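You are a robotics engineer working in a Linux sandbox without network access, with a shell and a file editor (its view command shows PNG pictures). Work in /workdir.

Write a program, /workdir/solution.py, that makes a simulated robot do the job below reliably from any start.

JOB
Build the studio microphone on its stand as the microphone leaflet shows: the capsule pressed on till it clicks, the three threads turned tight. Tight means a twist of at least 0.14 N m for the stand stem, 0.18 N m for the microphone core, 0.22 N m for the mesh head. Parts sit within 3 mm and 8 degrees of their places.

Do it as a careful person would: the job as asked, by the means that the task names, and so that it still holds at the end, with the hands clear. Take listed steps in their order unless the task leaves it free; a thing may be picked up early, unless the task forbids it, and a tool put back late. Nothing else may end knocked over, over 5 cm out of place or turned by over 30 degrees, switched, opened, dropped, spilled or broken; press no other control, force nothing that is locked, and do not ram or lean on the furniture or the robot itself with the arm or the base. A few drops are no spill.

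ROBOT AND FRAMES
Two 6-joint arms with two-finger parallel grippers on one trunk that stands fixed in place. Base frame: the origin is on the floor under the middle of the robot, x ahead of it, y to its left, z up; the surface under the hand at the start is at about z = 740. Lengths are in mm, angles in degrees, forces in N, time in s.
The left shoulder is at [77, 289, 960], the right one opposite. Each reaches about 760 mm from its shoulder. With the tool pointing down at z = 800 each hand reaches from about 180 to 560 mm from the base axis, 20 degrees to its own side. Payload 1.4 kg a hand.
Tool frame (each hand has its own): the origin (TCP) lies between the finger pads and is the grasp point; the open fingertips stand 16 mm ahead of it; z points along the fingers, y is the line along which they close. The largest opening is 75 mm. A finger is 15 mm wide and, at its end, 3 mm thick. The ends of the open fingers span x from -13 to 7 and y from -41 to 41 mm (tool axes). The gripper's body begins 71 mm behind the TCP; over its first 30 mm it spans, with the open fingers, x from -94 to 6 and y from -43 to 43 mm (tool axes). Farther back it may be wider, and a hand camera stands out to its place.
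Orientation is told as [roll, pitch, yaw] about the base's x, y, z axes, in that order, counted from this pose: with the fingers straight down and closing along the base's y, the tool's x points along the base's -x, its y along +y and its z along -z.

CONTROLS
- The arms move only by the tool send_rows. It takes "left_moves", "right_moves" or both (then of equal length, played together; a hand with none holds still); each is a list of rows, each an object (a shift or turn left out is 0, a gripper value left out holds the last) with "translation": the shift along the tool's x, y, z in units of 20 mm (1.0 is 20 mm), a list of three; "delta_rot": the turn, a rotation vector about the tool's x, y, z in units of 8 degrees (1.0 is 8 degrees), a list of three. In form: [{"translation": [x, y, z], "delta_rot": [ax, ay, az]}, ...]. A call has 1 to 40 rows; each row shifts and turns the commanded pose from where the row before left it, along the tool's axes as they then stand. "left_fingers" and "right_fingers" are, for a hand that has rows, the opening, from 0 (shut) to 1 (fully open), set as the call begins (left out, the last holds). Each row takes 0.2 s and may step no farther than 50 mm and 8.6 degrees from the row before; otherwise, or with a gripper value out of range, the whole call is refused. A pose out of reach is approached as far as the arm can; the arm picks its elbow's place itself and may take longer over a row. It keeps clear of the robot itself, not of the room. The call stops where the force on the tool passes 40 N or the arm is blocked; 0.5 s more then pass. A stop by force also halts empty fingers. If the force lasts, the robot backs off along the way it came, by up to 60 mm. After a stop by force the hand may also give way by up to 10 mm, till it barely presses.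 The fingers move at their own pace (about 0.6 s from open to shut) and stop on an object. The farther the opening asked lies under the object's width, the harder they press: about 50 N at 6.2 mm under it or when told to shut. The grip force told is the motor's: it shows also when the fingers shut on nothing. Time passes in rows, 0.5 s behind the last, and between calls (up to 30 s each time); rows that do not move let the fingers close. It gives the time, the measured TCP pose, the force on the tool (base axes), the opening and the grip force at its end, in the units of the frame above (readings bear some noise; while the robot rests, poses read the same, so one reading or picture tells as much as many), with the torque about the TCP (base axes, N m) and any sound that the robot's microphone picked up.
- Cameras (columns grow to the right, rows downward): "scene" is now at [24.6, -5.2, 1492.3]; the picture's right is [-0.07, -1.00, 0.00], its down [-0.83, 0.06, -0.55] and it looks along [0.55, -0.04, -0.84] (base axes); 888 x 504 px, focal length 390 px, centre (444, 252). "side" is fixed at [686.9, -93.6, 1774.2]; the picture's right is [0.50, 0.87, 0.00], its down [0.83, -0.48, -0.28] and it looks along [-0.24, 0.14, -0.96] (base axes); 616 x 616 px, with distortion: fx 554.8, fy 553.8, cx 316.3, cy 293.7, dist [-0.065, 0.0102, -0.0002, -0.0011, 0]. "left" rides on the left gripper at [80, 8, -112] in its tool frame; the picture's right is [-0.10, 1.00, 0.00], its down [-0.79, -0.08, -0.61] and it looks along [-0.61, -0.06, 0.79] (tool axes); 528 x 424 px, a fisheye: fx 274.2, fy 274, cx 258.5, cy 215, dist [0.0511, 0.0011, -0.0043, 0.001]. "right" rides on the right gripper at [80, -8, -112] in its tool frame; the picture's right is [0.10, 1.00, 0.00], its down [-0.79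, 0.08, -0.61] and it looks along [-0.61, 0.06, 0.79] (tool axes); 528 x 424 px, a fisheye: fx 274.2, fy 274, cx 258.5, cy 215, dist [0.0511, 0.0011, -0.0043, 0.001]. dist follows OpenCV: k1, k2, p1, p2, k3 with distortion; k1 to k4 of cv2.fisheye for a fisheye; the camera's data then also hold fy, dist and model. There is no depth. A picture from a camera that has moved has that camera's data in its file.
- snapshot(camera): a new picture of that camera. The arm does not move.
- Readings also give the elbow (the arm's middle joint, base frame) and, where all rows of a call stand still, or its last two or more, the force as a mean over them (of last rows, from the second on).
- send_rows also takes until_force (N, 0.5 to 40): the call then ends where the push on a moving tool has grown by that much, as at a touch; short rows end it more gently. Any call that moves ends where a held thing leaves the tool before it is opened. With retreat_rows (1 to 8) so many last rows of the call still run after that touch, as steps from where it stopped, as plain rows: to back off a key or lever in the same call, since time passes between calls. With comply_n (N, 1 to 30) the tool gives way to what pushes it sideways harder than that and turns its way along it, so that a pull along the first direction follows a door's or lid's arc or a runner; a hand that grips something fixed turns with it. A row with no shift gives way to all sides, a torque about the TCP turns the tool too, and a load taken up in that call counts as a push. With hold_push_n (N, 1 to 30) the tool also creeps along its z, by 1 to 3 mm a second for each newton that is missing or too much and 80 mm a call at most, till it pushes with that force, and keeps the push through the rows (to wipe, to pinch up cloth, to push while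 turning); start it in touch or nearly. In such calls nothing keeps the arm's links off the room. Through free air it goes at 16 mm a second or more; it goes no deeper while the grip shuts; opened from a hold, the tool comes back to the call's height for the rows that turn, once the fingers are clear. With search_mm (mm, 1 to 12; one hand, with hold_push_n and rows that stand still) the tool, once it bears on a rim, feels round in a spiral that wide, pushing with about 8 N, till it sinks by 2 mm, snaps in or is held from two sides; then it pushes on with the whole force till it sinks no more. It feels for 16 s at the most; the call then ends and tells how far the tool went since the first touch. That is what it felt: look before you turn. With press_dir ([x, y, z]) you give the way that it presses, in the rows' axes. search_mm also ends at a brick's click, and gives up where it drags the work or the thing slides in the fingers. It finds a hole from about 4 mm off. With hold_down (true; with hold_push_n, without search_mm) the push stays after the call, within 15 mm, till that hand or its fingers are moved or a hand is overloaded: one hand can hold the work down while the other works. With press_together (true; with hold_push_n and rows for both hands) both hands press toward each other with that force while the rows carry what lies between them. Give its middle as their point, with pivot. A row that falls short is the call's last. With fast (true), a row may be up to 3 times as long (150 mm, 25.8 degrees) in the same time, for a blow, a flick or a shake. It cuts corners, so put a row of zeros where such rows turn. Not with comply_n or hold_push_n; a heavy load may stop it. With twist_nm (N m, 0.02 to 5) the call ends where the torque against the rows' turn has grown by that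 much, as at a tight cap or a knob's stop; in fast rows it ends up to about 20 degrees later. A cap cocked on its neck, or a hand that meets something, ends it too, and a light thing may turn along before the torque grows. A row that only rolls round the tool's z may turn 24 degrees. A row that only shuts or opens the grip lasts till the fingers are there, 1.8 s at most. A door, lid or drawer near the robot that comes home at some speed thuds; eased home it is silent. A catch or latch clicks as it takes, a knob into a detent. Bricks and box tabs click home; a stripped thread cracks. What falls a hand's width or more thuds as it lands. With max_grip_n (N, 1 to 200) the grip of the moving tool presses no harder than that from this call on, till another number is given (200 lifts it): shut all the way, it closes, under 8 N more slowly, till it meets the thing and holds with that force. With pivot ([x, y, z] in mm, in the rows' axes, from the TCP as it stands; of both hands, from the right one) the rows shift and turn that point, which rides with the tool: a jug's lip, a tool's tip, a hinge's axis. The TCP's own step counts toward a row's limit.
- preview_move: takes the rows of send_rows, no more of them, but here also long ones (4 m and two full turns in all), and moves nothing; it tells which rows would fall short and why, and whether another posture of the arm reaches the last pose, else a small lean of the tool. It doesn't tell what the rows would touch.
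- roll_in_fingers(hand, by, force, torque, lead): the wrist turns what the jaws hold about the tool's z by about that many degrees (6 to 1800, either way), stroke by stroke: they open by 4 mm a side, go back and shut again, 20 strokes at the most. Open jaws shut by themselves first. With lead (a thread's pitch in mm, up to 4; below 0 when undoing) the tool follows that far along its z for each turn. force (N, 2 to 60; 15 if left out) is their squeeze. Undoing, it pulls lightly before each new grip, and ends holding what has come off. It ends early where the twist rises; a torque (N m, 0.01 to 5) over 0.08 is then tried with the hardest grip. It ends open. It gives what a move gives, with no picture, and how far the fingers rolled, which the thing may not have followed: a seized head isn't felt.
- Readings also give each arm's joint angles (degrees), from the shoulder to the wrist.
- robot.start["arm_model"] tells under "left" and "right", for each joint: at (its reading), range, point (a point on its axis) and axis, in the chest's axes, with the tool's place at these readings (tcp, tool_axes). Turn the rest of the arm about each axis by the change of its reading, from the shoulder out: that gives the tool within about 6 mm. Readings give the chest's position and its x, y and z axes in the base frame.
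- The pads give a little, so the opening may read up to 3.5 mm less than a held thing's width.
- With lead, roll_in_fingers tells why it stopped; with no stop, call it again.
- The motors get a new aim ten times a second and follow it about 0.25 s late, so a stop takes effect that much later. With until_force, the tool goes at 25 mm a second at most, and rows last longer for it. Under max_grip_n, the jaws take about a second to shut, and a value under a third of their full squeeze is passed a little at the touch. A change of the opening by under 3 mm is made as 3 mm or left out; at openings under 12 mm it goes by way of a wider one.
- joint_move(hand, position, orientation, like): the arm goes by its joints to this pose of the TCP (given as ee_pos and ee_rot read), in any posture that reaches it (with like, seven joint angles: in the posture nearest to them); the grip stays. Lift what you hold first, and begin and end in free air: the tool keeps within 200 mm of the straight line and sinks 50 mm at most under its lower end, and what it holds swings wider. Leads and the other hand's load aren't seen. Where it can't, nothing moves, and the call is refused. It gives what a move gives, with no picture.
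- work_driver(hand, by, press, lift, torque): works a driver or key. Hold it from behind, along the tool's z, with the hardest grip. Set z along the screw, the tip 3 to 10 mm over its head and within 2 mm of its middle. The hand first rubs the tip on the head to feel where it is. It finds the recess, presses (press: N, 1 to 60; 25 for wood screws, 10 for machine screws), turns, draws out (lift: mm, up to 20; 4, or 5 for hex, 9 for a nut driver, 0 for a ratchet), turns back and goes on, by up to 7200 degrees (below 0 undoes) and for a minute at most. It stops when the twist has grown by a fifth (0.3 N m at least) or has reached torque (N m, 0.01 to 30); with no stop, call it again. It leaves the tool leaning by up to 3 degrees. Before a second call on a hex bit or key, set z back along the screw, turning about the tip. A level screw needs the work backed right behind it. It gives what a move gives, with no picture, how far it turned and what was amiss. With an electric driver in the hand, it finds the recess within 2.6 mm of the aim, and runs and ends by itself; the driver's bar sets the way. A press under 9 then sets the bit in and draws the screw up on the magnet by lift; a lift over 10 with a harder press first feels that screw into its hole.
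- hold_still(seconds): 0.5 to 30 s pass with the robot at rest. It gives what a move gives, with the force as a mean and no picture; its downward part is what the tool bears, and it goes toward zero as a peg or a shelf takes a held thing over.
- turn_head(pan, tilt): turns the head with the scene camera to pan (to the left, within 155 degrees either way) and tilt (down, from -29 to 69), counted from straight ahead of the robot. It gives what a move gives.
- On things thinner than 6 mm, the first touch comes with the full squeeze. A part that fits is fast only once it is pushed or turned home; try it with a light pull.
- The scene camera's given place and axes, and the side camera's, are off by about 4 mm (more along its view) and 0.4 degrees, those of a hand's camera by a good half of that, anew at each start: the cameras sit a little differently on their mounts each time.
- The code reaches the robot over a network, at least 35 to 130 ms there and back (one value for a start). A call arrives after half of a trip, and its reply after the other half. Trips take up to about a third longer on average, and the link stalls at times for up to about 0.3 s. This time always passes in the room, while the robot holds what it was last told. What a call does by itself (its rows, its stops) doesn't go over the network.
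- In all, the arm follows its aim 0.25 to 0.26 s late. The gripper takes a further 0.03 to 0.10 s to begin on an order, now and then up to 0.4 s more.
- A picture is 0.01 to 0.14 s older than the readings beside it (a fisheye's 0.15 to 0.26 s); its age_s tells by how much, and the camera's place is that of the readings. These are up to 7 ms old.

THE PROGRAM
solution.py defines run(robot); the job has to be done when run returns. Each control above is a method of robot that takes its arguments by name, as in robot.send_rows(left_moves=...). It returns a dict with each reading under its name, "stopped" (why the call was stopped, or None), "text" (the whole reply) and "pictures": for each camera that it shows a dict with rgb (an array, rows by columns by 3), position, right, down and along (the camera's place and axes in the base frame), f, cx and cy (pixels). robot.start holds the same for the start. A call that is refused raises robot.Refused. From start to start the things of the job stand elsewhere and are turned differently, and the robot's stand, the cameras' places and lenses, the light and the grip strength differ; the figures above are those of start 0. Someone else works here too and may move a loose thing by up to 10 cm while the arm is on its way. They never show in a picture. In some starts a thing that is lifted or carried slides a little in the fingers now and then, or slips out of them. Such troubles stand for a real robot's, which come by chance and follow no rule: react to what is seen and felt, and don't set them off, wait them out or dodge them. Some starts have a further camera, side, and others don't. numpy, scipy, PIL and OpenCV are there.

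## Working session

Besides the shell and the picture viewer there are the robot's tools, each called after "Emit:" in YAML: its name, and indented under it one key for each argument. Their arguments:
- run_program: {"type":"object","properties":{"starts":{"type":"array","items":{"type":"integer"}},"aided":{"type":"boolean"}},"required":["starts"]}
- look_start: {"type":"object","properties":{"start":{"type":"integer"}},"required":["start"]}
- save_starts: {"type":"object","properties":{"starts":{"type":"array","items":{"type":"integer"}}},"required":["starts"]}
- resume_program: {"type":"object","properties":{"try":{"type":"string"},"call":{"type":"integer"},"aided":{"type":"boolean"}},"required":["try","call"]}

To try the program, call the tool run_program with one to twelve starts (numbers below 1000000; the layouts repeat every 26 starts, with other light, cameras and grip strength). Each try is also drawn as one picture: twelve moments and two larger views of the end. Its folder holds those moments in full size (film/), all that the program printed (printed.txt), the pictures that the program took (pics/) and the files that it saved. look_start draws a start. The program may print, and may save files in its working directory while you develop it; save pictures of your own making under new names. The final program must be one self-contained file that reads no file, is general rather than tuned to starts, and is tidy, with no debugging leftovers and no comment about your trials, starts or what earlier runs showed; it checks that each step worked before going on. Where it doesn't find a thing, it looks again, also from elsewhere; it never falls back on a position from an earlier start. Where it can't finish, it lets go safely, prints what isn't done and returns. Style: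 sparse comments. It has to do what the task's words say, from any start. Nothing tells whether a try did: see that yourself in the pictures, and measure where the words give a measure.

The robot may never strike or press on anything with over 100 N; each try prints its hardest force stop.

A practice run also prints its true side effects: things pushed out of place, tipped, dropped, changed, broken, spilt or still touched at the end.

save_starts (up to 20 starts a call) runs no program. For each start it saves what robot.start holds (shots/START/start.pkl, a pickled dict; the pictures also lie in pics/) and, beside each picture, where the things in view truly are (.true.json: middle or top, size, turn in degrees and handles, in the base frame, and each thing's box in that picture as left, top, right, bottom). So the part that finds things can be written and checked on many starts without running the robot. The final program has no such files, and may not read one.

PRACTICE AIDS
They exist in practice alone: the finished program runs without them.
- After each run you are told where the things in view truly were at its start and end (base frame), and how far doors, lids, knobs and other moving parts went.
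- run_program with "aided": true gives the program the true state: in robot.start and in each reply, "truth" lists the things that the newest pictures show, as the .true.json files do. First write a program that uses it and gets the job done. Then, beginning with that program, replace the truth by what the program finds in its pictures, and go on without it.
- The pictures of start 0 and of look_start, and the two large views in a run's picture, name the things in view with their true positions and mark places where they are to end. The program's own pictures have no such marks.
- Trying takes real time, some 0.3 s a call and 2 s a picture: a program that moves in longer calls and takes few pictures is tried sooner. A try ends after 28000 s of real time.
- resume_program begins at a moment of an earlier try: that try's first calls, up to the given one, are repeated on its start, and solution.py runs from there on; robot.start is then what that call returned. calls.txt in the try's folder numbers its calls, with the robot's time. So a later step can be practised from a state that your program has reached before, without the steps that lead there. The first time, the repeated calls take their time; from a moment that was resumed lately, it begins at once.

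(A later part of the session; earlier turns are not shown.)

```bash
cd /workdir; cat src/10_geometry.py src/20_camera.py
```

```text
"""Builds the studio microphone on its stand.

Lengths are in mm, angles in degrees, poses are 4x4 matrices in the base frame. Every round part
has its origin in the middle of its underside and z along its axis.
"""
import itertools
from collections import namedtuple
from contextlib import suppress
from copy import copy
from functools import cache, cached_property

import cv2
import numpy as np
from scipy.ndimage import gaussian_filter
from scipy.sparse.csgraph import dijkstra
from scipy.spatial.transform import Rotation

X, Y, Z = np.eye(3)
TOOL_DOWN = np.diag([-1.0, 1.0, -1.0])


class Trouble(Exception):
    """A step did not work out."""


# ---------------------------------------------------------------- geometry

def norm(v):
    return np.linalg.norm(v, axis=-1)


def unit(v):
    return v / (norm(v)[..., None] + 1e-12)


def dot(a, b):
    return (a * b).sum(-1)


def angle_between(a, b):
    return np.degrees(np.arccos(np.clip(dot(a, b), -1, 1)))


def turn(vector):
    """Rotation matrices for rotation vectors in degrees."""
    v = np.radians(vector)
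    return Rotation.from_rotvec(v.reshape(-1, 3)).as_matrix().reshape(v.shape + (3,))


def about(axis, angle):
    return turn(np.multiply.outer(angle, axis))


def turn_vector(R):
    return np.degrees(Rotation.from_matrix(R).as_rotvec())


def heading(angle):
    return about(Z, angle)[..., 0]


def bearing(v):
    return np.degrees(np.arctan2(v[..., 1], v[..., 0]))


def pose(R=np.eye(3), p=(0, 0, 0)):
    T = np.zeros(np.broadcast_shapes(np.shape(R)[:-2], np.shape(p)[:-1]) + (4, 4))
    T[..., :3, :3], T[..., :3, 3], T[..., 3, 3] = R, p, 1
    return T


def shift(p):
    return pose(p=p)


def rotate(R, v):
    return (R[..., :3, :3] @ np.asarray(v, float)[..., None])[..., 0]


def inverse(T):
    R = np.swapaxes(T[..., :3, :3], -1, -2)
    return pose(R, -rotate(R, T[..., :3, 3]))


def carry(T, points):
    """Points (n, 3) under the poses T (..., 4, 4)."""
    return np.asarray(points) @ np.swapaxes(T[..., :3, :3], -1, -2) + T[..., None, :3, 3]


def nudge(T, step):
    """Shift by step[:3] and turn by step[3:] about the pose's own origin, in the outer axes."""
    return pose(turn(step[..., 3:]) @ T[..., :3, :3], T[..., :3, 3] + step[..., :3])


def step_between(A, B):
    R = B[..., :3, :3] @ np.swapaxes(A[..., :3, :3], -1, -2)
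    return np.concatenate([B[..., :3, 3] - A[..., :3, 3], turn_vector(R)], -1)


def swing(point, axis, angle):
    """The motion that turns the world about a line."""
    return shift(point) @ pose(about(axis, angle)) @ shift(-np.asarray(point))


def axis_pose(origin, axis):
    """A pose with z along axis and y level."""
    z = unit(np.asarray(axis, float))
    y = unit(np.cross(z, np.where(np.abs(z[..., 2:]) > 0.9, X, Z)))
    return pose(np.stack([np.cross(y, z), y, z], -1), origin)


def aim(yaw, pitch, roll=0.0):
    """Tool axes: fingers pitched from straight down toward the heading yaw, rolled about themselves."""
    return about(Z, yaw) @ about(Y, -np.asarray(pitch, float)) @ TOOL_DOWN @ about(Z, roll)


def straight(A, B, mm=10.0, degrees=4.0):
    """Poses from A (left out) to B along a line."""
    step = step_between(A, B)
    n = int(np.ceil(max(norm(step[:3]) / mm, norm(step[3:]) / degrees, 1e-6)))
    return nudge(A, np.outer(np.arange(1, n + 1) / n, step))


def grid(*values):
    return [g.ravel() for g in np.meshgrid(*values, indexing="ij")]


def cheapest(costs):
    return np.unravel_index(costs.argmin(), costs.shape)


def joined(pieces):
    return tuple(map(np.concatenate, zip(*pieces)))


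def robust_fit(residuals, x, steps, prior, sigma, weight=1.0, rounds=3):
    """Gauss-Newton with outliers weighed down; residuals takes a batch of parameter vectors."""
    for _ in range(rounds):
        r = residuals(np.vstack([x, x + np.diag(steps)]))
        J, r = ((r[1:] - r[0]) / steps[:, None]).T, r[0]
        w = weight / (sigma * (1 + (r / (2 * sigma)) ** 2)) ** 2
        info = J.T @ (J * w[:, None]) + prior
        x = x - np.linalg.solve(info, J.T @ (w * r) + prior @ x)
    return x, info


# ---------------------------------------------------------------- kinematics

class Chain:
    """One arm. Its six joints are counted from the pose with the upper arm upright and the tool down."""

    UPPER, FORE, WRIST, TOOL = 264.0, np.array([245.0, 0, 60]), 73.95, np.array([44.0, 0, 166.3])
    LIMITS = np.array([[-140, 140], [-88, 118], [-88, 85], [-178, -2], [-88, 88], [-118, 118]], float)

    def __init__(self, start, side):
        points = np.array(start["arm_model"][side]["point"]) + start["chest position"]
        self.root = np.r_[points[0, :2], points[1, 2]]
        self.neck = norm(points[1] - self.root)

    def links(self, q):
        """Shoulder, elbow, fourth joint, wrist centre, and the tool's pose."""
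        base = about(Z, q[..., 0])
        upper, fore, wrist = (base @ about(Y, q[..., 1:k].sum(-1)) for k in (2, 3, 4))
        shoulder = self.root + self.neck * base[..., 0]
        elbow = shoulder + self.UPPER * upper[..., 2]
        fourth = elbow + fore @ self.FORE
        centre = fourth - self.WRIST * wrist[..., 2]
        R = wrist @ about(X, q[..., 4]) @ about(Z, q[..., 5]) @ TOOL_DOWN
        return shoulder, elbow, fourth, centre, pose(R, centre + R @ self.TOOL)

    def tool(self, q):
        return self.links(q)[4]

    def motor(self, q):
        """The far end of the motor that stands out from the wrist centre."""
        return self.links(q)[3] + rotate(about(Z, q[..., 0]) @ about(Y, q[..., 1:4].sum(-1)), [72, 0, 3])

    def joints(self, T):
        """Joint angles for the poses T; not a number where the arm is too short."""
        R = T[..., :3, :3]
        w = T[..., :3, 3] - R @ self.TOOL - self.root
        yaw = bearing(w)
        M = about(Z, -yaw) @ R @ TOOL_DOWN
        pitch = np.arctan2(M[..., 0, 2], M[..., 2, 2])
        r = norm(w[..., :2]) - self.neck + self.WRIST * np.sin(pitch)
        h = w[..., 2] + self.WRIST * np.cos(pitch)
        d, a, b = np.hypot(r, h), self.UPPER, norm(self.FORE)
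        with np.errstate(invalid="ignore"):
            upper = np.arctan2(r, h) - np.arccos((a * a + d * d - b * b) / (2 * a * d))
            bend = np.pi / 2 - np.arccos((a * a + b * b - d * d) / (2 * a * b))
        fore = bend + np.arctan2(self.FORE[2], self.FORE[0])
        return np.degrees(np.stack([np.radians(yaw), upper, fore, pitch - upper - fore,
                                    -np.arcsin(np.clip(M[..., 1, 2], -1, 1)),
                                    np.arctan2(M[..., 1, 0], M[..., 1, 1])], -1))

    def room(self, q):
        """Degrees left to the nearest joint limit or to the stretched elbow."""
        room = np.minimum(q - self.LIMITS[:, 0], self.LIMITS[:, 1] - q).min(-1)
        return np.nan_to_num(np.minimum(room, (q[..., 2] + 68) / 2), nan=-90)

    def jacobian(self, q):
        """Tool motion (mm, degrees) per degree of each joint."""
        return step_between(self.tool(q), self.tool(q + 0.01 * np.eye(6))).T / 0.01

    def gravity(self, q):
        """Rough torques (N m) of the arm's weight on its joints."""
        shoulder, elbow, fourth, centre, T = self.links(q)
        hand = T[..., :3, 3] + rotate(T, [-30, 0, -110])
        out = heading(q[..., 0])
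        side = np.cross(Z, out)
        on_fourth = 9 * (hand - fourth)
        on_elbow = 9 * (hand - elbow) + 10 * (fourth - elbow)
        on_shoulder = on_elbow + 30 * (elbow - shoulder)
        roll = -9 * dot(hand - centre, side) * np.cos(np.radians(q[..., 1:4].sum(-1)))
        return np.stack([dot(on_shoulder, out), dot(on_elbow, out), dot(on_fourth, out), roll], -1) / 1000


# ---------------------------------------------------------------- cameras

def sample(image, uv):
    flat = np.asarray(uv, np.float32).reshape(-1, 2)
    n = len(flat)
    rows = np.resize(flat, (max(1, -(-n // 1024)) * 1024, 2)).reshape(-1, 1024, 2)
    out = cv2.remap(image, rows, None, cv2.INTER_LINEAR, borderMode=cv2.BORDER_REPLICATE)
    return out.reshape((-1,) + image.shape[2:])[:n].reshape(uv.shape[:-1] + image.shape[2:])


class View:
    """A picture with its lens and the pose T of its camera (x right, y down, z along)."""

    def __init__(self, picture):
        self.rgb = picture["rgb"].astype(np.float32)
        axes = np.array([picture["right"], picture["down"], picture["along"]]).T
        self.T = pose(Rotation.from_matrix(axes).as_matrix(), picture["position"])
        self.focal = np.array([picture["f"], picture.get("fy", picture["f"])])
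        self.centre = np.array([picture["cx"], picture["cy"]]) - 0.5
        self.fisheye = list(picture["dist"]) if picture.get("model") == "fisheye" else None
        self.log = np.log(cv2.GaussianBlur(self.rgb, (0, 0), 0.8) + 6)
        self.green = self.log[..., 1] - self.log[..., 0]
        self.bright = self.log.mean(-1)
        self.covered = np.zeros(self.green.shape, np.uint8)
        self.range, self.screens, self.white = 520 if self.fisheye else 1300, [], None

    @cached_property
    def edges(self):
        """How sharply an edge stands out at each pixel, as a vector at twice the angle of its slope."""
        image = cv2.GaussianBlur(np.log(self.rgb + 25), (0, 0), 0.9)
        gy, gx = np.gradient(image - 0.65 * image.mean(-1, keepdims=True), axis=(0, 1))
        xx, yy, xy = dot(gx, gx), dot(gy, gy), dot(gx, gy)
        around = cv2.GaussianBlur(xx + yy, (0, 0), 3.5) + 2.5 * np.median(xx + yy)
        return np.dstack([xx - yy, 2 * xy]) / (around + 0.3 * (xx + yy))[..., None]

    @property
    def eye(self):
        return self.T[:3, 3]

    def _stretch(self, angle):
        k, a = self.fisheye, angle * angle
        return 1 + a * (k[0] + a * (k[1] + a * (k[2] + a * k[3])))

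    def lens(self, q):
        """Pixels of points given in the camera's axes."""
        if self.fisheye is None:
            return q[..., :2] / np.maximum(q[..., 2:], 1e-3) * self.focal + self.centre
        r = np.hypot(q[..., 0], q[..., 1]) + 1e-9
        angle = np.arctan2(r, q[..., 2])
        return q[..., :2] * (angle * self._stretch(angle) / r)[..., None] * self.focal + self.centre

    def pixels(self, points):
        return self.lens((points - self.eye) @ self.T[:3, :3])

    def rays(self, uv):
        xy = (uv - self.centre) / self.focal
        angle = r = norm(xy) + 1e-9
        if self.fisheye is None:
            angle = np.arctan(r)
        else:
            for _ in range(6):
                angle = r / self._stretch(angle)
        return np.concatenate([xy * (np.sin(angle) / r)[..., None], np.cos(angle)[..., None]], -1) @ self.T[:3, :3].T

    def ground(self, uv, z):
        d = self.rays(uv)
        return self.eye + d * ((z - self.eye[2]) / np.minimum(d[..., 2], -1e-3))[..., None]

    def pixel_grid(self):
        h, w = self.green.shape
        return np.stack(np.meshgrid(np.arange(w, dtype=float), np.arange(h, dtype=float)), -1)

    def inside(self, uv, border=5):
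        h, w = self.green.shape
        ok = (uv >= border).all(-1) & (uv[..., 0] < w - border) & (uv[..., 1] < h - border)
        ok &= sample(self.covered, uv) == 0
        return ok if self.fisheye is None else ok & (norm(uv - self.centre) < 305)

    def shade(self, mask, points, grow):
        """Marks in mask what a convex thing with these points covers."""
        points = points[dot(unit(points - self.eye), self.T[:3, 2]) > 0.2]
        if len(points) > 2:
            hull = cv2.convexHull(np.round(self.pixels(points)).astype(np.int32))
            cv2.fillConvexPoly(mask, hull, 255)
            cv2.polylines(mask, [hull], True, 255, 2 * grow + 1)

    def across(self, points, tangents, outward):
        """Pixels of edge points, with the picture's directions along and across each edge."""
        uv = self.pixels(points)
        along = unit(self.pixels(points + 0.1 * tangents) - uv)
        normal = along[:, ::-1] * [1, -1]
        return uv, along, normal * np.where(dot(normal, self.pixels(points + 0.1 * outward) - uv) < 0, -1, 1)[:, None]

    @staticmethod
    def profiles(image, uv, along, normal, offsets):
        line = uv[:, None] + offsets[:, None] * normal[:, None]
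        return sum(sample(image, line + k * along[:, None]) for k in (-1.5, 0, 1.5)) / 3

    def find_steps(self, image, floor, points, tangents, outward, reach):
        """Where image falls outward by most, from above floor, near each edge point."""
        uv, along, normal = self.across(points, tangents, outward)
        offsets = np.arange(-reach - 2, reach + 2.1, 0.5)
        level = self.profiles(image, uv, along, normal, offsets)
        fall = (level[:, :-8] - level[:, 8:]) * (level[:, :-8] > floor)
        uv = uv + offsets[4:-4][fall.argmax(1), None] * normal
        colour = self.profiles(self.rgb, uv, along, normal, np.arange(-3, 3.1, 0.25))
        first, last = colour[:, :3].mean(1)[:, None], colour[:, -3:].mean(1)[:, None]
        share = dot(colour - first, last - first) / (dot(last - first, last - first) + 1e-6)
        uv = uv + normal * np.clip(0.25 * (0.5 - np.clip(share, -0.2, 1.2))[:, 3:-3].sum(1), -2, 2)[:, None]
        return uv, normal, (fall.max(1) > 0.1) & self.inside(uv)

    def locate(self, outline, image, floor, covariance):
        """Refines the camera's pose on known edges, and with eight unknowns also the place of the loose ones.

        Gives the step, its covariance, which edge points were matched and which are loose.
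        """
        start, prior, step = self.T, np.linalg.inv(covariance), np.zeros(len(covariance))

        def project(points, loose, steps):
            slide = steps[..., 6:] @ np.eye(3)[:len(step) - 6]
            points = points + loose[:, None] * slide[..., None, :]
            return self.lens(carry(inverse(nudge(start, steps[..., :6])), points))

        points, _, _, loose = outline()
        seen = self.inside(self.pixels(points))
        if seen.sum() < 12:
            return step, covariance, np.zeros(len(points), bool), loose
        moved = project(points[seen], loose[seen], np.linalg.cholesky(covariance).T)
        doubt = np.percentile(np.sqrt(((moved - self.pixels(points[seen])) ** 2).sum((0, 2))), 70)
        for reach in [r for r in (32, 22, 14) if r < 3 * doubt] + [8, 5, 3, 3]:
            points, tangents, outward, loose = outline()
            slid = points + np.outer(loose, step[6:] @ np.eye(3)[:len(step) - 6])
            uv, normal, ok = self.find_steps(image, floor, slid, tangents, outward, reach)

            def misses(steps):
                return dot(project(points, loose, steps) - uv, normal)

            step, info = robust_fit(misses, step, np.full(len(step), 0.01), prior, max(0.3, reach / 5 - 0.3), 0.3 * ok)
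            self.T = nudge(start, step[:6])
        return step, np.linalg.inv(info), ok & (np.abs(misses(step)) < 0.8), loose


# ---------------------------------------------------------------- the work board

TABLE_Z, BOARD_Z = 740.0, 752.0
BOARD_HALF = np.array([135.0, 310.0])
# In the board's frame: the middle of the stand's base and of the shield's holder.
STAND, HOLDER = np.array([10.0, 0, 0]), np.array([70.0, -240, 0])
STAND_RADIUS, STAND_HEIGHT = 72.0, 14.0


def relief(xy):
    """The nearest step in the ground, at the board's rim or the stand's: how far beyond it these spots of the
    board's frame are, the way down it, and the levels above and below."""
    rim, out = np.abs(xy) - BOARD_HALF, xy - STAND[:2]
    stand = np.abs(norm(out) - STAND_RADIUS) < np.abs(rim.max(-1))
    way = np.where(stand[..., None], unit(out), np.eye(2)[rim.argmax(-1)] * np.sign(xy))
    return (np.where(stand, norm(out) - STAND_RADIUS, rim.max(-1)), way @ [X, Y], stand * STAND_HEIGHT,
            ~stand * (TABLE_Z - BOARD_Z))


def level(xy):
    on_board = (np.abs(xy[..., 0]) < BOARD_HALF[0]) & (np.abs(xy[..., 1]) < BOARD_HALF[1])
    on_stand = (xy[..., 0] - STAND[0]) ** 2 + (xy[..., 1] - STAND[1]) ** 2 < STAND_RADIUS ** 2
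    return on_stand * STAND_HEIGHT + ~on_board * (TABLE_Z - BOARD_Z)


def polyline(corners, spacing):
    """Points along a chain of corners, and the piece of line that each stands for."""
    pieces = []
    for a, b in zip(corners, corners[1:]):
        n = max(1, round(norm(b - a) / spacing))
        pieces.append((a + np.outer((np.arange(n) + 0.5) / n, b - a), np.tile((b - a) / n, (n, 1))))
    return joined(pieces)


def rectangle(half, spacing):
    signs = np.array([[1, 1, 0], [-1, 1, 0], [-1, -1, 0], [1, -1, 0], [1, 1, 0]])
    points, tangents = polyline(signs * np.r_[half, 0], spacing)
    return points, tangents, np.cross(tangents, Z)


def green_outline(board, base, eye):
    """The edges of the board's green top: its rim and, where its place is known, the stand base's outline."""
    points, tangents, outward = rectangle(BOARD_HALF, 8)
    edges = [(carry(board, points), rotate(board, tangents), rotate(board, outward), np.zeros(len(points), bool))]
    if base is not None:
        out = heading(np.arange(0, 360, 4.0))
        facing = dot(out, eye - base - 72 * out)
        for side, (r, z, fillet) in ((facing > 15, (67.5, 5.3, 5.3)), (facing < -15, (68.5, 10, 4.4))):
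            n = out[side]
            centres = base + r * n + z * Z
            bulge = unit((eye - centres)[:, 2:] * n - dot(eye - centres, n)[:, None] * Z)
            edges.append((centres + fillet * bulge, np.cross(Z, n), -bulge, np.ones(len(n), bool)))
    return joined(edges)


def board_colour(view, board):
    """The board's log colour in this picture, or None where too little of it shows."""
    x, y = grid(np.arange(-125, 126, 8.0), np.arange(-300, 301, 8.0))
    uv = view.pixels(carry(board, np.c_[x, y, 0 * x]))
    colours = sample(view.log, uv[view.inside(uv)])
    green = colours[:, 1] - colours[:, 0]
    if len(green) < 30 or np.percentile(green, 90) < 0.1:
        return None
    colours = colours[green > np.percentile(green, 90) - 0.08]
    return np.median(colours - colours.mean(1)[:, None], 0) + np.percentile(colours.mean(1), 65)


def locate_on_board(view, board, base, covariance):
    colour = board_colour(view, board)
    floor = np.inf if colour is None else colour[1] - colour[0] - 0.16
    return view.locate(lambda: green_outline(board, base, view.eye), view.green, floor, covariance)


def find_board(view):
    """The pose of the middle of the board's top in the head camera's picture, or None."""
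    place = view.ground(view.pixel_grid(), BOARD_Z)
    near = (np.abs(place[..., 0] - 500) < 350) & (np.abs(place[..., 1]) < 650)
    green = cv2.medianBlur(view.green, 5)
    mask = near & (green > np.percentile(green[near], 95) - 0.13)
    count, labels, stats, _ = cv2.connectedComponentsWithStats(
        cv2.morphologyEx(mask.astype(np.uint8), cv2.MORPH_OPEN, np.ones((3, 3))))
    if count < 2:
        return None
    top = place[labels == 1 + stats[1:, cv2.CC_STAT_AREA].argmax()]
    middle, size, yaw = cv2.minAreaRect(top[:, :2].astype(np.float32))
    if np.abs(np.sort(size) - 2 * BOARD_HALF).max() > 45:
        return None
    yaw = (yaw + (90 if size[0] > size[1] else 0) + 90) % 180 - 90
    board = pose(about(Z, yaw), [*middle, BOARD_Z])
    told = view.T
    if locate_on_board(view, board, None, np.diag([8, 8, 5, 0.4, 0.4, 1.0]) ** 2)[2].sum() < 90:
        return None
    seen = told @ inverse(view.T) @ board
    flat = pose(about(Z, bearing(seen[:3, 0])), [*seen[:2, 3], BOARD_Z])
    view.T = flat @ inverse(board) @ view.T
    return flat
```

```bash
cd /workdir; cat src/30_parts.py src/35_room.py
```

```text
# ---------------------------------------------------------------- parts

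# A cylinder (half: radius, half height) or a box (three half sizes), and the room to leave round it.
Solid = namedtuple("Solid", "T half pad")
# A stretch of wall to grip, with the turn about the part's axis that sets it square to the pads.
Band = namedtuple("Band", "radius low high spin", defaults=[0])

# Means and spreads of red over green, blue over green, brightness (logs, against the board) and graininess.
LOOKS = {
    "hole": [(0.32, -0.10, -1.2, 0.7), (0.07, 0.12, 0.7, 0.7)],
    "black": [(0.29, -0.02, -1.2, 0.8), (0.08, 0.11, 0.4, 0.55)],
    "metal": [(0.29, -0.06, -0.27, 0.7), (0.08, 0.08, 0.35, 0.65)],
    "mesh": [(0.29, -0.02, -0.27, 1.15), (0.06, 0.06, 0.33, 0.5)],
    "works": [(0.28, -0.06, -0.6, 0.9), (0.14, 0.2, 0.6, 0.7)],
    "red": [(1.42, -0.05, -0.6, 0.4), (0.25, 0.08, 0.42, 0.6)],
    "blue": [(-0.11, 0.46, -0.6, 0.6), (0.16, 0.15, 0.38, 0.7)],
    "beige": [(0.31, -0.10, 0.03, 0.05), (0.04, 0.05, 0.36, 0.4)],
    "gold": [(0.26, -0.75, -0.7, 0.6), (0.13, 0.45, 0.5, 0.6)],
    "white": [(0.28, 0.0, 0.6, 0.3), (0.04, 0.06, 0.35, 0.7)]}


def box(T, low, high, pad=0):
    low, high = np.array(low, float), np.array(high, float)
    return Solid(T @ shift((low + high) / 2), (high - low) / 2, pad)


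def corners(solid):
    if len(solid.half) == 3:
        return carry(solid.T, np.c_[tuple(grid(*[np.linspace(-h, h, 2 + int(h / 12)) for h in solid.half]))])
    rim = solid.half[0] * heading(np.arange(0, 360, 24.0))
    heights = np.linspace(-1, 1, 2 + int(solid.half[1] / 12)) * solid.half[1]
    return carry(solid.T, np.vstack([rim + z * Z for z in heights]))


class Round:
    """A turned shape. Its profile runs from the middle of the underside to that of the top, as (r, z, look)."""

    def __init__(self, *profile, T=pose()):
        points = np.array([(0, 0)] + [corner[:2] for corner in profile], float)
        self.T, self.sides = T, [(a, b, corner[2]) for a, b, corner in zip(points, points[1:], profile)]
        walls = [(a[0], a[1], b[1]) for a, b, _ in self.sides if a[0] == b[0]]
        runs = [list(run) for _, run in itertools.groupby(walls, lambda wall: wall[0])]
        self.bands = [Band(run[0][0], run[0][1], run[-1][2]) for run in runs]
        self.solids = [Solid(T @ shift([0, 0, (low + high) / 2]), (r, (high - low) / 2), 0) for r, low, high, _ in self.bands]

    def surface(self, spacing):
        """Points on the surface, their normals scaled by area, and their looks."""
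        rings = []
        for a, b, look in self.sides:
            rows = max(1, round(norm(b - a) / spacing))
            for k in range(rows if look else 0):
                (r, z), (dr, dz) = a + (b - a) * (k + 0.5) / rows, (b - a) / rows
                n = max(4, round(2 * np.pi * r / spacing))
                out = heading((np.arange(n) + k / 2) * 360 / n)
                rings.append((carry(self.T, r * out + z * Z), rotate(self.T, dz * out - dr * Z) * 2 * np.pi * r / n,
                              np.full(n, list(LOOKS).index(look))))
        return joined(rings)

    def outline(self, eye, spacing):
        """Points on the edges that face the eye, and the piece of edge that each stands for."""
        eye, edges = carry(inverse(self.T), [eye])[0], []
        for (a, b, _), (_, c, _) in zip(self.sides, self.sides[1:]):
            n = max(8, round(2 * np.pi * b[0] / spacing))
            out = heading(np.arange(n) * 360 / n)
            points = b[0] * out + b[1] * Z
            seen = np.any([dot(dz * out - dr * Z, eye - points) > 0 for dr, dz in (b - a, c - b)], 0)
            edges.append((points[seen], np.cross(Z, out[seen]) * 2 * np.pi * b[0] / n))
        for r, low, high, _ in self.bands:
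            for sign in (1, -1) if norm(eye[:2]) > r else ():
                out = r * heading(bearing(eye) + sign * np.degrees(np.arccos(r / norm(eye[:2]))))
                edges.append(polyline([out + low * Z, out + high * Z], spacing))
        points, pieces = joined(edges)
        return carry(self.T, points), rotate(self.T, pieces)


class Block:
    """A box, with the same methods as a turned shape."""

    def __init__(self, low, high, look):
        self.ends, self.look = np.array([low, high], float), list(LOOKS).index(look)
        self.solids = [box(pose(), low, high)]

    def surface(self, spacing):
        size, faces = self.ends[1] - self.ends[0], []
        for axis, end in itertools.product(range(3), (0, 1)):
            shares = [[end] if k == axis else (np.arange(n) + 0.5) / n for k, n in enumerate(np.ceil(size / spacing))]
            points = self.ends[0] + np.c_[tuple(grid(*shares))] * size
            normal = (2 * end - 1) * np.eye(3)[axis] * size.prod() / size[axis] / len(points)
            faces.append((points, np.tile(normal, (len(points), 1)), np.full(len(points), self.look)))
        return joined(faces)

    def outline(self, eye, spacing):
        facing, edges = np.array([eye < self.ends[0], eye > self.ends[1]]), []
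        for axis, i, j in itertools.product(range(3), (0, 1), (0, 1)):
            if facing[i, axis - 1] or facing[j, axis - 2]:
                ends = self.ends.copy()
                ends[:, axis - 1], ends[:, axis - 2] = self.ends[i, axis - 1], self.ends[j, axis - 2]
                edges.append(polyline(ends, spacing))
        return joined(edges)


class Part:
    """A part of the job; pose is where it is believed to lie, None while that is unknown or it is held.

    seat is its place on the stand's base. It has to be lined up at entry and passes what stands there at over;
    it comes to rest at play, from where it is screwed or pressed down. All three are heights over the seat.
    """

    def __init__(self, name, shapes, seat=(0, 0, 0), entry=0, over=0, play=0, squeeze=30, bands=None, either_way=False):
        self.name, self.shapes, self.seat = name, shapes, shift(seat)
        self.entry, self.over, self.play = entry, max(entry, over), play
        self.squeeze, self.either_way, self.round = squeeze, either_way, len(shapes) == 1
        self.spins = np.arange(0, 360, 5.0) if self.round else np.zeros(1)
        self.bands = bands or [band for band in shapes[0].bands if band.radius > 10]
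        self.points = np.vstack([corners(solid) for solid in self.solids(pose())])
        self.radius, self.height = norm(self.points[:, :2]).max(), self.points[:, 2].max()
        self.size = np.hypot(self.radius, self.height / 2)
        self.hull = np.vstack([self.points, joined([shape.surface(4) for shape in shapes])[0]])
        self.skin = joined([shape.surface(np.sqrt(self.radius * min(self.height, 50)) / 5) for shape in shapes])
        self.pose, self.doubt, self.held, self.fitted = None, 0, False, False
        self.turned, self.clicked, self.released = 0, False, None

    def outline(self, eye, spacing):
        return joined([shape.outline(eye, spacing) for shape in self.shapes])

    def solids(self, T=None, pad=0):
        T = self.pose if T is None else T
        return [Solid(T @ solid.T, solid.half, pad) for shape in self.shapes for solid in shape.solids]

    def middle(self, T=None):
        T = self.pose if T is None else T
        return T[..., :3, 3] + T[..., :3, 2] * self.height / 2

    def around(self, middle, axis):
        return axis_pose(middle - unit(axis) * self.height / 2, axis)

    def flipped(self, T):
        return T @ swing(self.height / 2 * Z, X, 180)

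    def lowest(self, T):
        """Height of the lowest point under the poses T."""
        lows = []
        for place, half, _ in self.solids(T):
            up = np.abs(place[..., 2, :3])
            up = up if len(half) == 3 else np.stack([norm(up[..., :2]), up[..., 2]], -1)
            lows.append(place[..., 2, 3] - up @ half)
        return np.min(lows, 0)

    def rest(self, T, board):
        """The poses T (n, 4, 4), raised or lowered till the part touches the ground."""
        local = inverse(board) @ T
        beyond, _, above, below = relief(self.middle(local)[:, :2])
        lift = np.where(beyond < 0, above, below) - self.lowest(local)
        edge = np.abs(beyond) < self.size
        points = carry(local[edge], self.hull)
        lift[edge] = (level(points) - points[..., 2]).max(1)
        return shift(np.outer(lift, Z)) @ T


def make_parts():
    """The stand's base, then the other parts in the leaflet's order."""
    return [
        Part("stand base", [Round((72, 0, "black"), (72, 14, "black"), (19, 14, "black"), (12, 22, "black"),
                                  (4.6, 22, "black"), (4.6, 33, "metal"), (0, 33, "metal")),
                            Block([-63.5, -14, 14], [-44.5, 14, 30], "metal"), Block([-57, -6.5, 29.9], [-51, 6.5, 30], "hole")]),
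        Part("stand stem", [Round((5, 0, "hole"), (12, 0, "metal"), (12, 42, "metal"), (4.5, 42, "metal"),
                                  (4.5, 62, "metal"), (0, 62, "metal"))], (0, 0, 22), entry=11, play=5),
        Part("rubber damper", [Round((4.8, 0, None), (16.8, 0, "red"), (16.8, 10, "red"), (4.8, 10, "red"), (0, 10, None))],
             (0, 0, 64), entry=20, squeeze=20, either_way=True),
        Part("microphone core", [Round((5.5, 0, "hole"), (21.8, 0, "black"), (21.8, 18, "black"), (17.5, 18, "black"),
                                       (17.5, 68, "works"), (17.5, 82, "metal"), (2.7, 82, "metal"), (2.7, 91, "gold"),
                                       (0, 91, "gold"))], (0, 0, 74.5), entry=9.5, play=4),
        Part("sleeve", [Round((18.2, 0, "hole"), (22, 0, "beige"), (22, 48, "beige"), (18.2, 48, "beige"), (0, 48, "hole"))],
             (0, 0, 92.5), entry=64, over=73, squeeze=20, either_way=True),
        Part("trim ring", [Round((18.4, 0, None), (22.8, 0, "blue"), (22.8, 9, "blue"), (18.4, 9, "blue"), (0, 9, None))],
             (0, 0, 140.5), entry=16, over=25, squeeze=20, either_way=True),
        Part("capsule", [Round((2.7, 0, "hole"), (12.5, 0, "gold"), (12.5, 19.7, "gold"), (9.8, 20, "gold"), (0, 20, "white"))],
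             (0, 0, 157), entry=8.5, play=1.5),
        Part("mesh head", [Round((18.5, 0, "hole"), (22.5, 0, "metal"), (22.5, 11.7, "metal"), (22.5, 45, "mesh"),
                                 (20.2, 46, "metal"), (0, 46, "mesh"))], (0, 0, 149), entry=7.5, over=28, play=5, squeeze=25),
        Part("pop shield", [Block([-2.5, -6, 0], [2.5, 6, 21], "metal"), Block([-3.5, -7, 21], [3.5, 7, 127], "black"),
                            Round((30.5, 0, "black"), (36.8, 0, "black"), (36.8, 7, "black"), (30.5, 7, "black"),
                                  (0, 7, "black"), T=pose(about(Y, 90), [-3.5, 0, 163]))],
             (-54, 0, 14), entry=16, bands=[Band(4 if spin % 180 else 7, 40, 92, spin) for spin in range(0, 360, 90)])]


# ---------------------------------------------------------------- keeping clear

# Through a finger: z, the pad's back edge in x (its front edge is at PAD_FRONT), the thickness.
FINGER = np.array([[14.7, -8, 3.2], [7, -13.5, 4.2], [-1.5, -22, 5.5], [-14, -31, 8.3], [-26, -40, 13.3],
                   [-43, -65, 20], [-60, -90, 26]])
PAD_FRONT = 7.0
# The room between each open pad and the part.
MARGIN = 6.5


def hand_balls(opening):
    """The hand as balls (x, y, z, radius) in the tool's frame."""
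    balls = []
    for z, back, thickness in FINGER:
        r = thickness / 2
        count = 2 + int((PAD_FRONT - back - thickness) / max(8, 1.4 * r))
        balls += [(x, sign * (opening / 2 + r), z, r)
                  for x in np.linspace(back + r, PAD_FRONT - r, count) for sign in (1, -1)]
    balls += [(x, y, -87, 17) for x in (-80, -56, -32, -8) for y in (-30, 0, 30)]
    balls += [(-44, 0, -125, 42), (-44, 0, -166, 45), (15, 0, -125, 12), (40, 0, -124, 12), (62, 0, -122, 14),
              (86, -9, -120, 21), (86, 9, -120, 21)]
    return np.array(balls, float)


def hand_pieces(opening):
    """Corner points of the two fingers and the body, in the tool's frame."""
    finger = np.array([(x, opening / 2 + y, z) for z, back, thickness in FINGER
                       for x in (back, PAD_FRONT) for y in (0, thickness)])
    body = np.c_[tuple(grid(np.linspace(-94, 8, 4), np.linspace(-50, 50, 5), np.array([-56.0, -100, -160])))]
    return finger, finger * [1, -1, 1], body


def gaps(points, solid):
    """Signed distances of points from a solid."""
    q = np.abs((points - solid.T[:3, 3]) @ solid.T[:3, :3])
    if len(solid.half) == 2:
        q = np.stack([np.hypot(q[..., 0], q[..., 1]), q[..., 2]], -1)
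    q = q - solid.half
    return norm(np.maximum(q, 0)) + np.minimum(q.max(-1), 0) - solid.pad


def clearance(centres, radii, solids, enough=40.0):
    """The least gap of each set of balls (n, m, 3) to the solids, up to enough."""
    least = np.full(len(centres), enough)
    middle = (centres.max(1) + centres.min(1)) / 2
    size = (norm(centres - middle[:, None]) + radii).max(1)
    for solid in solids:
        near = gaps(middle, solid) - size < least
        if near.any():
            least[near] = np.minimum(least[near], (gaps(centres[near], solid) - radii).min(1))
    return least


def rod(a, b, radius):
    return Solid(axis_pose((a + b) / 2, b - a), (radius, norm(b - a) / 2 + 0.7 * radius), 14)


def floors(board):
    return [box(board, [-900, -1500, -300], [900, 1500, TABLE_Z - BOARD_Z]), box(board, [*-BOARD_HALF, -50], [*BOARD_HALF, 0])]


def fixtures(board):
    """The board's peg and the shield's holder."""
    return [box(board, [-65, 135, -5], [-55, 145, 8], 2), box(board, HOLDER - [9, 13, 5], HOLDER + [9, 13, 16], 2)]


def keep_out(board):
    """The space that the robot's own stand and other people's things take up round the work place."""
    return [box(pose(), [-400, -470, 0], [172, 470, 866], 8),
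            box(board, [340, -1500, -50], [900, 1500, 280], 5), box(board, [-125, -1500, -50], [125, -335, 32], 3),
            box(board, [125, -1500, -50], [900, -335, 65], 3), box(board, [-900, 640, -50], [900, 1500, 150], 5)]
```

```bash
cd /workdir; cat src/37_sight.py
```

```text
# ---------------------------------------------------------------- finding parts

# Where parts may lie, in the board's frame.
AREA_LOW, AREA_HIGH = np.array([-190.0, -340]), np.array([300.0, 600])
PLAIN_EDGE = 0.25
# Scores from which a find counts at all, and from which it needs no second view.
FAINT, CLEAR = 45, 130
Find = namedtuple("Find", "part pose score edges colour seen")


def hidden(points, eye, solids):
    """Which points the solids hide from the eye."""
    steps = np.r_[1, 2.5, 5, 8, np.arange(12, 60, 6), np.arange(60, 300, 8)]
    rays = points[:, None] + np.minimum(steps, norm(eye - points)[:, None])[..., None] * unit(eye - points)[:, None]
    return clearance(rays, np.zeros(len(steps)), [solid._replace(pad=0) for solid in solids], 0.0) < -0.3


def colours_of(view):
    """Each pixel's colour in the terms of LOOKS."""
    log = view.log - view.white
    raw = np.log(view.rgb.mean(-1) + 14)
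    grain = cv2.medianBlur(cv2.GaussianBlur(np.abs(raw - cv2.medianBlur(raw, 5)), (0, 0), 1.2), 3)
    return np.dstack([log[..., 0] - log[..., 1], log[..., 2] - log[..., 1], log.mean(-1),
                      np.log(grain + 0.02) - np.log(np.median(grain) + 0.02)])


def weigh_looks(view, board, solids, expected=()):
    """Notes in the view, for each pixel and look, how much likelier its colour is with that look than on the ground.

    The solids give no evidence; the expected ones do, but don't count as ground.
    """
    colours, uv = colours_of(view), view.pixel_grid()
    width, count = np.array([0.035, 0.05, 0.2, 0.4]), np.array([64, 48, 18, 7])
    cells = np.clip((colours - [-0.5, -1.5, -2.2, -0.6]) / width, 0, count - 1).astype(int)
    cells = np.ravel_multi_index(tuple(np.moveaxis(cells, -1, 0)), count)
    top, low, high = (carry(inverse(board), view.ground(uv, z))[..., :2] for z in (BOARD_Z, TABLE_Z, BOARD_Z + STAND_HEIGHT))
    far = norm(low - carry(inverse(board), [view.eye])[0, :2]) ** 2 + (view.eye[2] - TABLE_Z) ** 2
    blur = 1 + norm(view.eye - board[:3, 3]) / view.focal[0]
    stand = np.minimum(norm(top - STAND[:2]), norm(high - STAND[:2])) < STAND_RADIUS + blur
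    green = (np.abs(top) < BOARD_HALF - blur).all(-1)
    rim = ~green & ((np.abs(top) < BOARD_HALF + blur).all(-1) | (np.abs(low) < BOARD_HALF + blur).all(-1))
    table = ~green & ~rim & ((low > AREA_LOW) & (low < AREA_HIGH)).all(-1)
    known = view.covered.copy()
    for solid in solids:
        if len(solid.half) == 3 or solid.half[0] < STAND_RADIUS:
            view.shade(known, corners(solid), 1)
    free, ground, rest = view.inside(uv, 1) & (known == 0), np.zeros(cells.shape), ~(green | rim | table)
    for solid in expected:
        view.shade(known, corners(solid), 2)
    far[rest], bare = 1, free & (known == 0)
    for zone, reach in ((green & ~stand, ~table), (table, ~green), (rim, 0.4 * rim), (stand, 4.0 * stand), (rest, rest)):
        tally = np.bincount(cells[zone & bare], far[zone & bare], count.prod()) / (far[zone & bare].sum() + 1)
        density = gaussian_filter(tally.reshape(count), 0.7, truncate=3).ravel() / width.prod()
        ground = np.maximum(ground, reach * density[cells])
    own = np.stack([(0.375 / np.array(spread) / (1 + ((colours - mean) / spread) ** 2 / 4) ** 2.5).prod(-1)
                    for mean, spread in LOOKS.values()], -1)
    odds = np.log(0.12 + 0.88 * own / (0.2 * ground + 0.1 * own.max(-1) + 0.003)[..., None])
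    view.odds = np.float32(odds * free[..., None])


def edge_match(edges, uv, along):
    """How well the picture's edges run along these directions at the pixels uv."""
    x, y = np.moveaxis(unit(along), -1, 0)
    found = sample(edges, uv)
    return found[..., 0] * (y * y - x * x) - found[..., 1] * 2 * x * y


def colour_match(view, uv, looks):
    columns, rows = np.moveaxis(np.clip(uv + 0.5, 0, np.array(view.green.shape[::-1]) - 1).astype(int), -1, 0)
    return view.odds[rows, columns, looks]


def colour_weight(view, point):
    """What a square mm of colour counts against a mm of edge; edges blur first with distance."""
    return 0.005 + 0.022 * norm(point - view.eye) / view.focal[0]


def showing(part, eye, spacing):
    """Outline points, their pieces and lengths, then skin points, their looks and areas, that show to the eye."""
    points, pieces = part.outline(eye, spacing)
    free = ~hidden(points, eye, part.solids(pose()))
    skin, normals, looks = part.skin
    areas = dot(normals, unit(eye - skin))
    bare = (areas > 0) & ~hidden(skin, eye, part.solids(pose()))
    return ((points[free], pieces[free], norm(np.cross(pieces, unit(eye - points)))[free]),
            (skin[bare], looks[bare], areas[bare]))


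class Likeness:
    """How well poses of a part near T suit a view."""

    def __init__(self, view, part, T, solids, focus=None):
        self.view, self.balance = view, colour_weight(view, part.middle(T))
        spacing = max(1.5, 2.5 * norm(part.middle(T) - view.eye) / view.focal[0], part.radius / 10)
        outline, skin = showing(part, carry(inverse(T), [view.eye])[0], spacing)
        whole = outline[2].sum()
        (self.points, pieces, self.lengths), (self.skin, self.looks, self.areas) = (
            [values[view.inside(view.pixels(world), 3) & ~hidden(world, view.eye, solids)] for values in group]
            for group in (outline, skin) for world in [carry(T, group[0])])
        self.seen, world = self.lengths.sum() / whole, carry(T, self.points)
        self.along = view.pixels(world + 0.1 * rotate(T, pieces)) - view.pixels(world)
        if focus is not None:
            self.lengths = self.lengths / (1 + (norm(world - focus) / 40) ** 2)

    def edges(self, poses):
        return edge_match(self.view.edges, self.view.pixels(carry(poses, self.points)), self.along) @ self.lengths

    def colour(self, poses):
        return colour_match(self.view, self.view.pixels(carry(poses, self.skin)), self.looks) @ self.areas

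    def __call__(self, poses):
        return self.edges(poses) - PLAIN_EDGE * self.lengths.sum() + self.balance * self.colour(poses)


def climb(score_near, place, x, spread, rounds=9, count=120):
    """Finds the best pose by drawing ever closer samples round x. place turns parameters into poses."""
    draw, shape = np.random.default_rng(0), np.diag(np.square(spread, dtype=float))
    for k in range(rounds):
        if k % 3 == 0:
            score = score_near(place(x[None])[0])
        trials = np.vstack([x, draw.multivariate_normal(x, shape, count)])
        best = trials[np.argsort(-score(place(trials)))[:count // 8]]
        weights = np.linspace(1, 0.1, len(best)) ** 2
        shape = 0.25 * shape + 0.75 * np.einsum("n,ni,nj->ij", weights, best - x, best - x) / weights.sum()
        x = weights @ best / weights.sum()
    return place(x[None])[0]


def judge(views, part, T, solids):
    terms = [Likeness(view, part, T, solids) for view in views]
    score, edges, colour, length, area = np.sum(
        [[term(T), term.edges(T), term.colour(T), term.lengths.sum(), term.areas.sum()] for term in terms], 0)
    return Find(part, T, score, edges / (length + 1), colour / (area + 1), max(term.seen for term in terms))


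def fit_resting(views, part, T, board, solids, reach, rounds=9, count=96):
    """The part's resting pose near T that suits the views best."""
    def score_near(T):
        terms = [Likeness(view, part, T, solids) for view in views]
        return lambda poses: sum(term(poses) for term in terms)

    middle, axis = part.middle(T), T[:3, 2]
    leaning = abs(relief(carry(inverse(board), middle[None])[0, :2])[0]) < part.size
    upright = abs(axis[2]) > 0.6
    if upright and not leaning:
        axis, turns = Z * np.sign(axis[2]), [0, 0]
    elif upright:
        turns = [2.5 * reach, 2.5 * reach]
    else:
        turns = [2 * reach, 2.5 * reach if leaning else 1.5]
    pivots = np.array([X, Y] if upright else [Z, unit(np.cross(Z, axis))])

    def place(x):
        return part.rest(part.around(middle + x[:, :2] @ [X, Y], rotate(turn(x[:, 2:] @ pivots), axis)), board)

    return judge(views, part, climb(score_near, place, np.zeros(4), [reach, reach] + turns, rounds, count), solids)


def fit_free(views, part, T, side, solids, spread, far):
    """The pose near T that suits the views best.

    Its six parameters are shifts along and turns about side, the line across that, and the part's axis.
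    spread is how much each of them is in doubt, and far holds other values of them that are worth a try.
    """
    axis = T[:3, 2]
    across = unit(np.cross(axis, side))
    frame = pose(np.c_[np.cross(across, axis), across, axis], part.middle(T))

    def place(x):
        return frame @ pose(turn(x[:, 3:]), x[:, :3]) @ inverse(frame) @ T

    def score_near(near):
        def score(poses):
            x = step_between(pose(), inverse(frame) @ poses @ inverse(T) @ frame)
            return sum(term(poses) for term in terms) - 2 * np.log1p((x / (spread + 1e-3)) ** 2).sum(-1)

        terms = [Likeness(view, part, near, solids) for view in views]
        return score

    starts, merit = [np.zeros(6)], score_near(T)(place(far))
    for _ in range(3):
        starts.append(far[merit.argmax()])
        merit[norm((far - starts[-1]) / [3, 3, 3, 8, 8, 8]) < 1] = -np.inf
    poses = [climb(score_near, place, x, np.minimum(spread, [1.2, 1.2, 1.2, 3, 3, 3])) for x in starts]
    return judge(views, part, max(poses, key=lambda found: score_near(found)(found)), solids)


def anchor(view, parts, solids, focus, reach=4):
    """Shifts the camera across its sight till the view suits the parts' edges near focus. Gives the shift."""
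    steps = np.c_[tuple(grid(*[np.linspace(-reach, reach, 41)] * 2))] @ axis_pose(focus, focus - view.eye)[:3, :2].T
    score = -2 * np.log1p(dot(steps, steps) / 2)
    for part in parts:
        others = [solid for other in parts if other is not part for solid in other.solids()]
        score = score + Likeness(view, part, part.pose, solids + others, focus).edges(shift(-steps) @ part.pose)
    view.T = shift(steps[score.argmax()]) @ view.T
    return steps[score.argmax()]


@cache
def sketches(part):
    """Evenly spread samples of what shows of a round part, and their weight, for each 10 degrees off its axis."""
    def thin(group, count):
        sums = np.cumsum(group[2])
        keep = np.searchsorted(sums, (np.arange(count) + 0.5) / count * sums[-1])
        return group[0][keep] - part.height / 2 * Z, group[1][keep], sums[-1] / count

    views = [showing(part, 300 * about(Y, angle)[:, 2] + part.height / 2 * Z, 1.5) for angle in np.arange(0.1, 181, 10)]
    columns = map(np.array, zip(*[thin(outline, 40) + thin(skin, 16) for outline, skin in views]))
    return [np.float32(values) if values.dtype == float else values for values in columns]


def rough_scores(view, edges, part, middles, axes):
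    """A quick likeness for many places of a round part's middle, each with its axis."""
    sight, uv = view.eye - middles, view.pixels(middles)
    aside = unit(np.cross(axes, sight) + 1e-6)
    frames = np.stack([np.cross(aside, axes), aside, axes], 1)
    spans = np.float32(np.dstack([view.pixels(middles[:, None] + frames) - uv[:, None],
                                  frames @ (sight / dot(sight, sight)[:, None])[..., None]]))
    rows = np.round(angle_between(axes, unit(sight)) / 10).astype(int)
    points, pieces, length, skin, looks, area = (values[rows] for values in sketches(part))
    points, skin = (np.float32(uv[:, None]) + q[..., :2] / (1 - q[..., 2:]) for q in (points @ spans, skin @ spans))
    lines, colours = edge_match(edges, points, pieces @ spans[..., :2]), colour_match(view, skin, looks)
    return (1.6 * lines - PLAIN_EDGE).sum(1) * length + colour_weight(view, middles) * colours.sum(1) * area


def likely_spots(view, part, board, solids, within):
    """The spots (x, y in the board's frame) where the view shows most of the part's colours and most edges."""
    spots = np.c_[tuple(grid(*[np.arange(a, b, 4) for a, b in zip(AREA_LOW, AREA_HIGH)]))]
    centres = carry(board, np.c_[spots, level(spots) + min(part.radius, part.height / 2)])
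    near = norm(centres - part.middle()) < within if within else norm(centres - view.eye) < view.range
    at = np.flatnonzero(near & view.inside(view.pixels(centres)))
    at = at[clearance(centres[at, None], np.zeros(1), solids) > 2]
    own = view.odds[..., np.unique(part.skin[2])].max(-1) + 2 * np.minimum(norm(view.edges), 1)
    out = np.vstack([np.zeros(3), heading(np.arange(0, 360, 45.0)) * 0.8 * part.radius])
    merit = sample(cv2.GaussianBlur(own, (0, 0), 1.5), view.pixels(centres[at, None] + out)).mean(1)
    return spots[at[np.argsort(-merit)[:1500]]]


def ways_to_lie(part, spots):
    """Middles and axes, in the board's frame, of the part at these spots: level, or tipped over the board's edge."""
    ways = heading(np.arange(0, 180 if part.either_way else 360, 10.0 if part.height > 70 else 15.0))
    axes = np.vstack([Z, -Z] * part.round + [ways] * (part.height > part.radius))
    spots, axes = np.repeat(spots, len(axes), 0), np.tile(axes, (len(spots), 1))
    beyond, out, above, below = relief(spots)
    extent = np.where(axes[:, 2] == 0, np.abs(dot(axes, out)) * part.height / 2, part.radius)
    tips = (beyond > -4) & (beyond < extent)
    angle = np.degrees(np.arcsin((above - below) / np.maximum(beyond + extent, 18)))
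    axes = np.vstack([axes, rotate(turn(np.cross(Z, out[tips]) * angle[tips, None]), axes[tips])])
    floor = np.r_[np.where(beyond < 0, above, below), below[tips]]
    return np.c_[np.vstack([spots, spots[tips]]), floor - part.lowest(part.around(np.zeros(3), axes))], axes


def propose(view, part, board, solids, within):
    """Rough poses at which the view suits the part."""
    spots, found = likely_spots(view, part, board, solids, within), []
    if not len(spots):
        return found
    middles, axes = ways_to_lie(part, spots)
    middles, axes = carry(board, middles), axes @ board[:3, :3].T
    edges = cv2.GaussianBlur(view.edges, (0, 0), 1.3 * view.focal[0] / np.percentile(norm(middles - view.eye), 20))
    scores = np.concatenate([rough_scores(view, edges, part, middles[k:k + 4000], axes[k:k + 4000])
                             for k in range(0, len(axes), 4000)])
    while len(found) < (10 if part.height > part.radius else 4) and scores.max() > 0:
        middle, axis = middles[scores.argmax()], axes[scores.argmax()]
        near = norm(middles - middle) < part.size / 2 + 4
        scores[near] *= np.where(axes[near] @ axis > 0.85, 0, 0.85)
        along = part.around(middle + np.outer(np.arange(-16, 17, 2), unit(view.eye - middle)), axis)
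        found.append(along[np.abs(part.rest(along, board) - along)[:, 2, 3].argmin()])
    return found


def clashes(part, T, solids):
    inner = part.middle(T) + np.vstack(np.multiply.outer([0.75, 0.3], carry(T, part.hull) - part.middle(T)))
    return clearance(inner[None], np.zeros(1), [solid._replace(pad=0) for solid in solids])[0] < -1


def candidates(view, part, board, solids, within=None):
    """The few poses of the part that suit the view best: anywhere, or within this distance of its believed place."""
    def fit(starts, *effort):
        finds = [fit_resting([view], part, T, board, solids, *effort) for T in starts]
        return sorted((find for find in finds if not clashes(part, find.pose, solids)), key=lambda find: -find.score)

    starts = propose(view, part, board, solids, within) + [part.pose] * bool(within)
    starts = [find.pose for find in fit(starts, 2.5, 3, 96)[:5]]
    if starts and not part.either_way:
        body = max(part.bands, key=lambda band: band.high - band.low)
        starts.append(starts[0] @ swing((body.low + body.high) / 2 * Z, X, 180))
    return fit(starts, 1.3, 6, 64)


def blanked(view, solids):
    """A copy of the view in which these solids give no evidence."""
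    view, taken = copy(view), np.zeros_like(view.covered)
    for solid in solids:
        view.shade(taken, corners(solid), 2)
    view.odds, view.edges = (np.where(taken[..., None], 0, values) for values in (view.odds, view.edges))
    return view


def search(view, parts, board, solids):
    """Where the parts show in the view. Each place goes to the part that explains it best."""
    pending, chosen = {part: candidates(view, part, board, solids) for part in parts}, []
    while any(pending.values()):
        best = max((finds[0] for finds in pending.values() if finds), key=lambda find: find.score)
        part = best.part
        if best.score < FAINT:
            break
        if judge([view], part, best.pose, solids).score < 0.75 * best.score or clashes(part, best.pose, solids):
            pending[part] = candidates(view, part, board, solids)
        else:
            chosen.append(pending.pop(part)[0])
            view, solids = blanked(view, part.solids(best.pose)), solids + part.solids(best.pose)
    return chosen


class Layout:
    """What is known of the board and the things on it, and the pictures taken since anything was moved."""

    def __init__(self, board):
        self.board, self.views = board, []
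        self.base, *self.parts = make_parts()
        self.shield = self.parts[-1]
        self.base.pose, self.base.fitted, self.base.doubt = board @ shift(STAND), True, 1.5
        self.holder = board @ shift(HOLDER + X)
        self.shield.pose, self.shield.doubt = self.holder, 2

    def in_holder(self, part):
        return part is self.shield and part.pose is not None and part.pose[2, 2] > 0.95

    def loose(self):
        return [part for part in self.parts if not (part.fitted or part.held or self.in_holder(part))]

    def stack(self):
        return [part for part in [self.base] + self.parts if part.fitted]

    def seat(self, part, height=0.0):
        return self.base.pose @ part.seat @ shift(height * Z)

    def move_stack(self, motion):
        for part in self.stack():
            part.pose = motion @ part.pose

    def solids(self, *without):
        """The fixtures and all parts but the given ones."""
        parts = [part for part in [self.base] + self.parts if part.pose is not None and part not in without]
        return fixtures(self.board) + [solid for part in parts for solid in part.solids(pad=part.doubt)]

    def note(self, view, expected=()):
        weigh_looks(view, self.board, self.solids(*self.loose()) + view.screens, expected)
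        self.views = self.views[:1] + self.views[1:][-7:] + [view]

    def survey(self, view):
        """Places all loose parts by one picture from the head."""
        self.views = []
        self.note(view)
        for find in search(view, self.loose(), self.board, self.solids(*self.loose()) + view.screens):
            if find.score > CLEAR:
                find.part.pose, find.part.doubt = find.pose, 4

    def showing(self, part, T, count):
        """The nearest views that show the part at T."""
        views = [view for view in self.views if norm(part.middle(T) - view.eye) < view.range
                 and Likeness(view, part, T, self.solids(part)).seen > 0.5]
        return views[:1] + sorted(views[1:], key=lambda view: norm(part.middle(T) - view.eye))[:count - 1]

    def refit(self, part, T, reach):
        views, solids = self.showing(part, T, 4), self.solids(part)
        find = fit_resting(views, part, T, self.board, solids, reach, 6, 64) if views else None
        return find if find and not clashes(part, find.pose, solids) else Find(part, T, 0, 0, 0, 0)

    def seek(self, part, shunned):
        """Places the part where the views agree on it best, away from the shunned solids."""
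        others = [solid for other in self.loose() if other is not part and other.pose is not None for solid in other.solids()]
        views, solids = self.views, self.solids(part) + shunned
        self.views = [blanked(view, others) for view in views]
        finds = [self.refit(part, find.pose, 2) for view in self.views
                 for find in candidates(view, part, self.board, solids + view.screens)[:3]]
        self.views, best = views, max(finds, key=lambda find: find.score, default=None)
        part.pose, part.doubt = best.pose if best and best.score > FAINT else None, 4

    def confirm(self, part, view):
        """Refines the part's pose and its neighbours' by a close view. False where the part isn't there."""
        self.note(view, part.solids())
        solids = self.solids(part) + view.screens
        if self.in_holder(part):
            return fit_free([view], part, part.pose, X, solids, np.array([2, 2, 1, 1, 1, 1]), np.zeros((1, 6))).edges > 0.45
        finds = candidates(view, part, self.board, solids, 25)
        if not finds:
            return False
        best = max((self.refit(part, T, 1.3) for T in [part.pose] + [find.pose for find in finds[:3]]),
                   key=lambda find: find.score)
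        here = fit_resting([view], part, best.pose, self.board, solids, 0.8, 3, 64)
        if not best.score or here.score < 0.5 * finds[0].score:
            best = here = finds[0]
        if here.edges < 0.45 or here.colour < -1.1:
            return False
        turned = part.either_way and dot(best.pose[:3, 2], part.pose[:3, 2]) < 0
        part.pose, part.doubt = part.flipped(best.pose) if turned else best.pose, 0
        for other in self.loose():
            if other is not part and other.pose is not None and norm(other.middle() - part.middle()) < 150:
                find = self.refit(other, other.pose, 2)
                other.pose, other.doubt = find.pose, 1 if find.edges > 0.5 else 4
        return True
```

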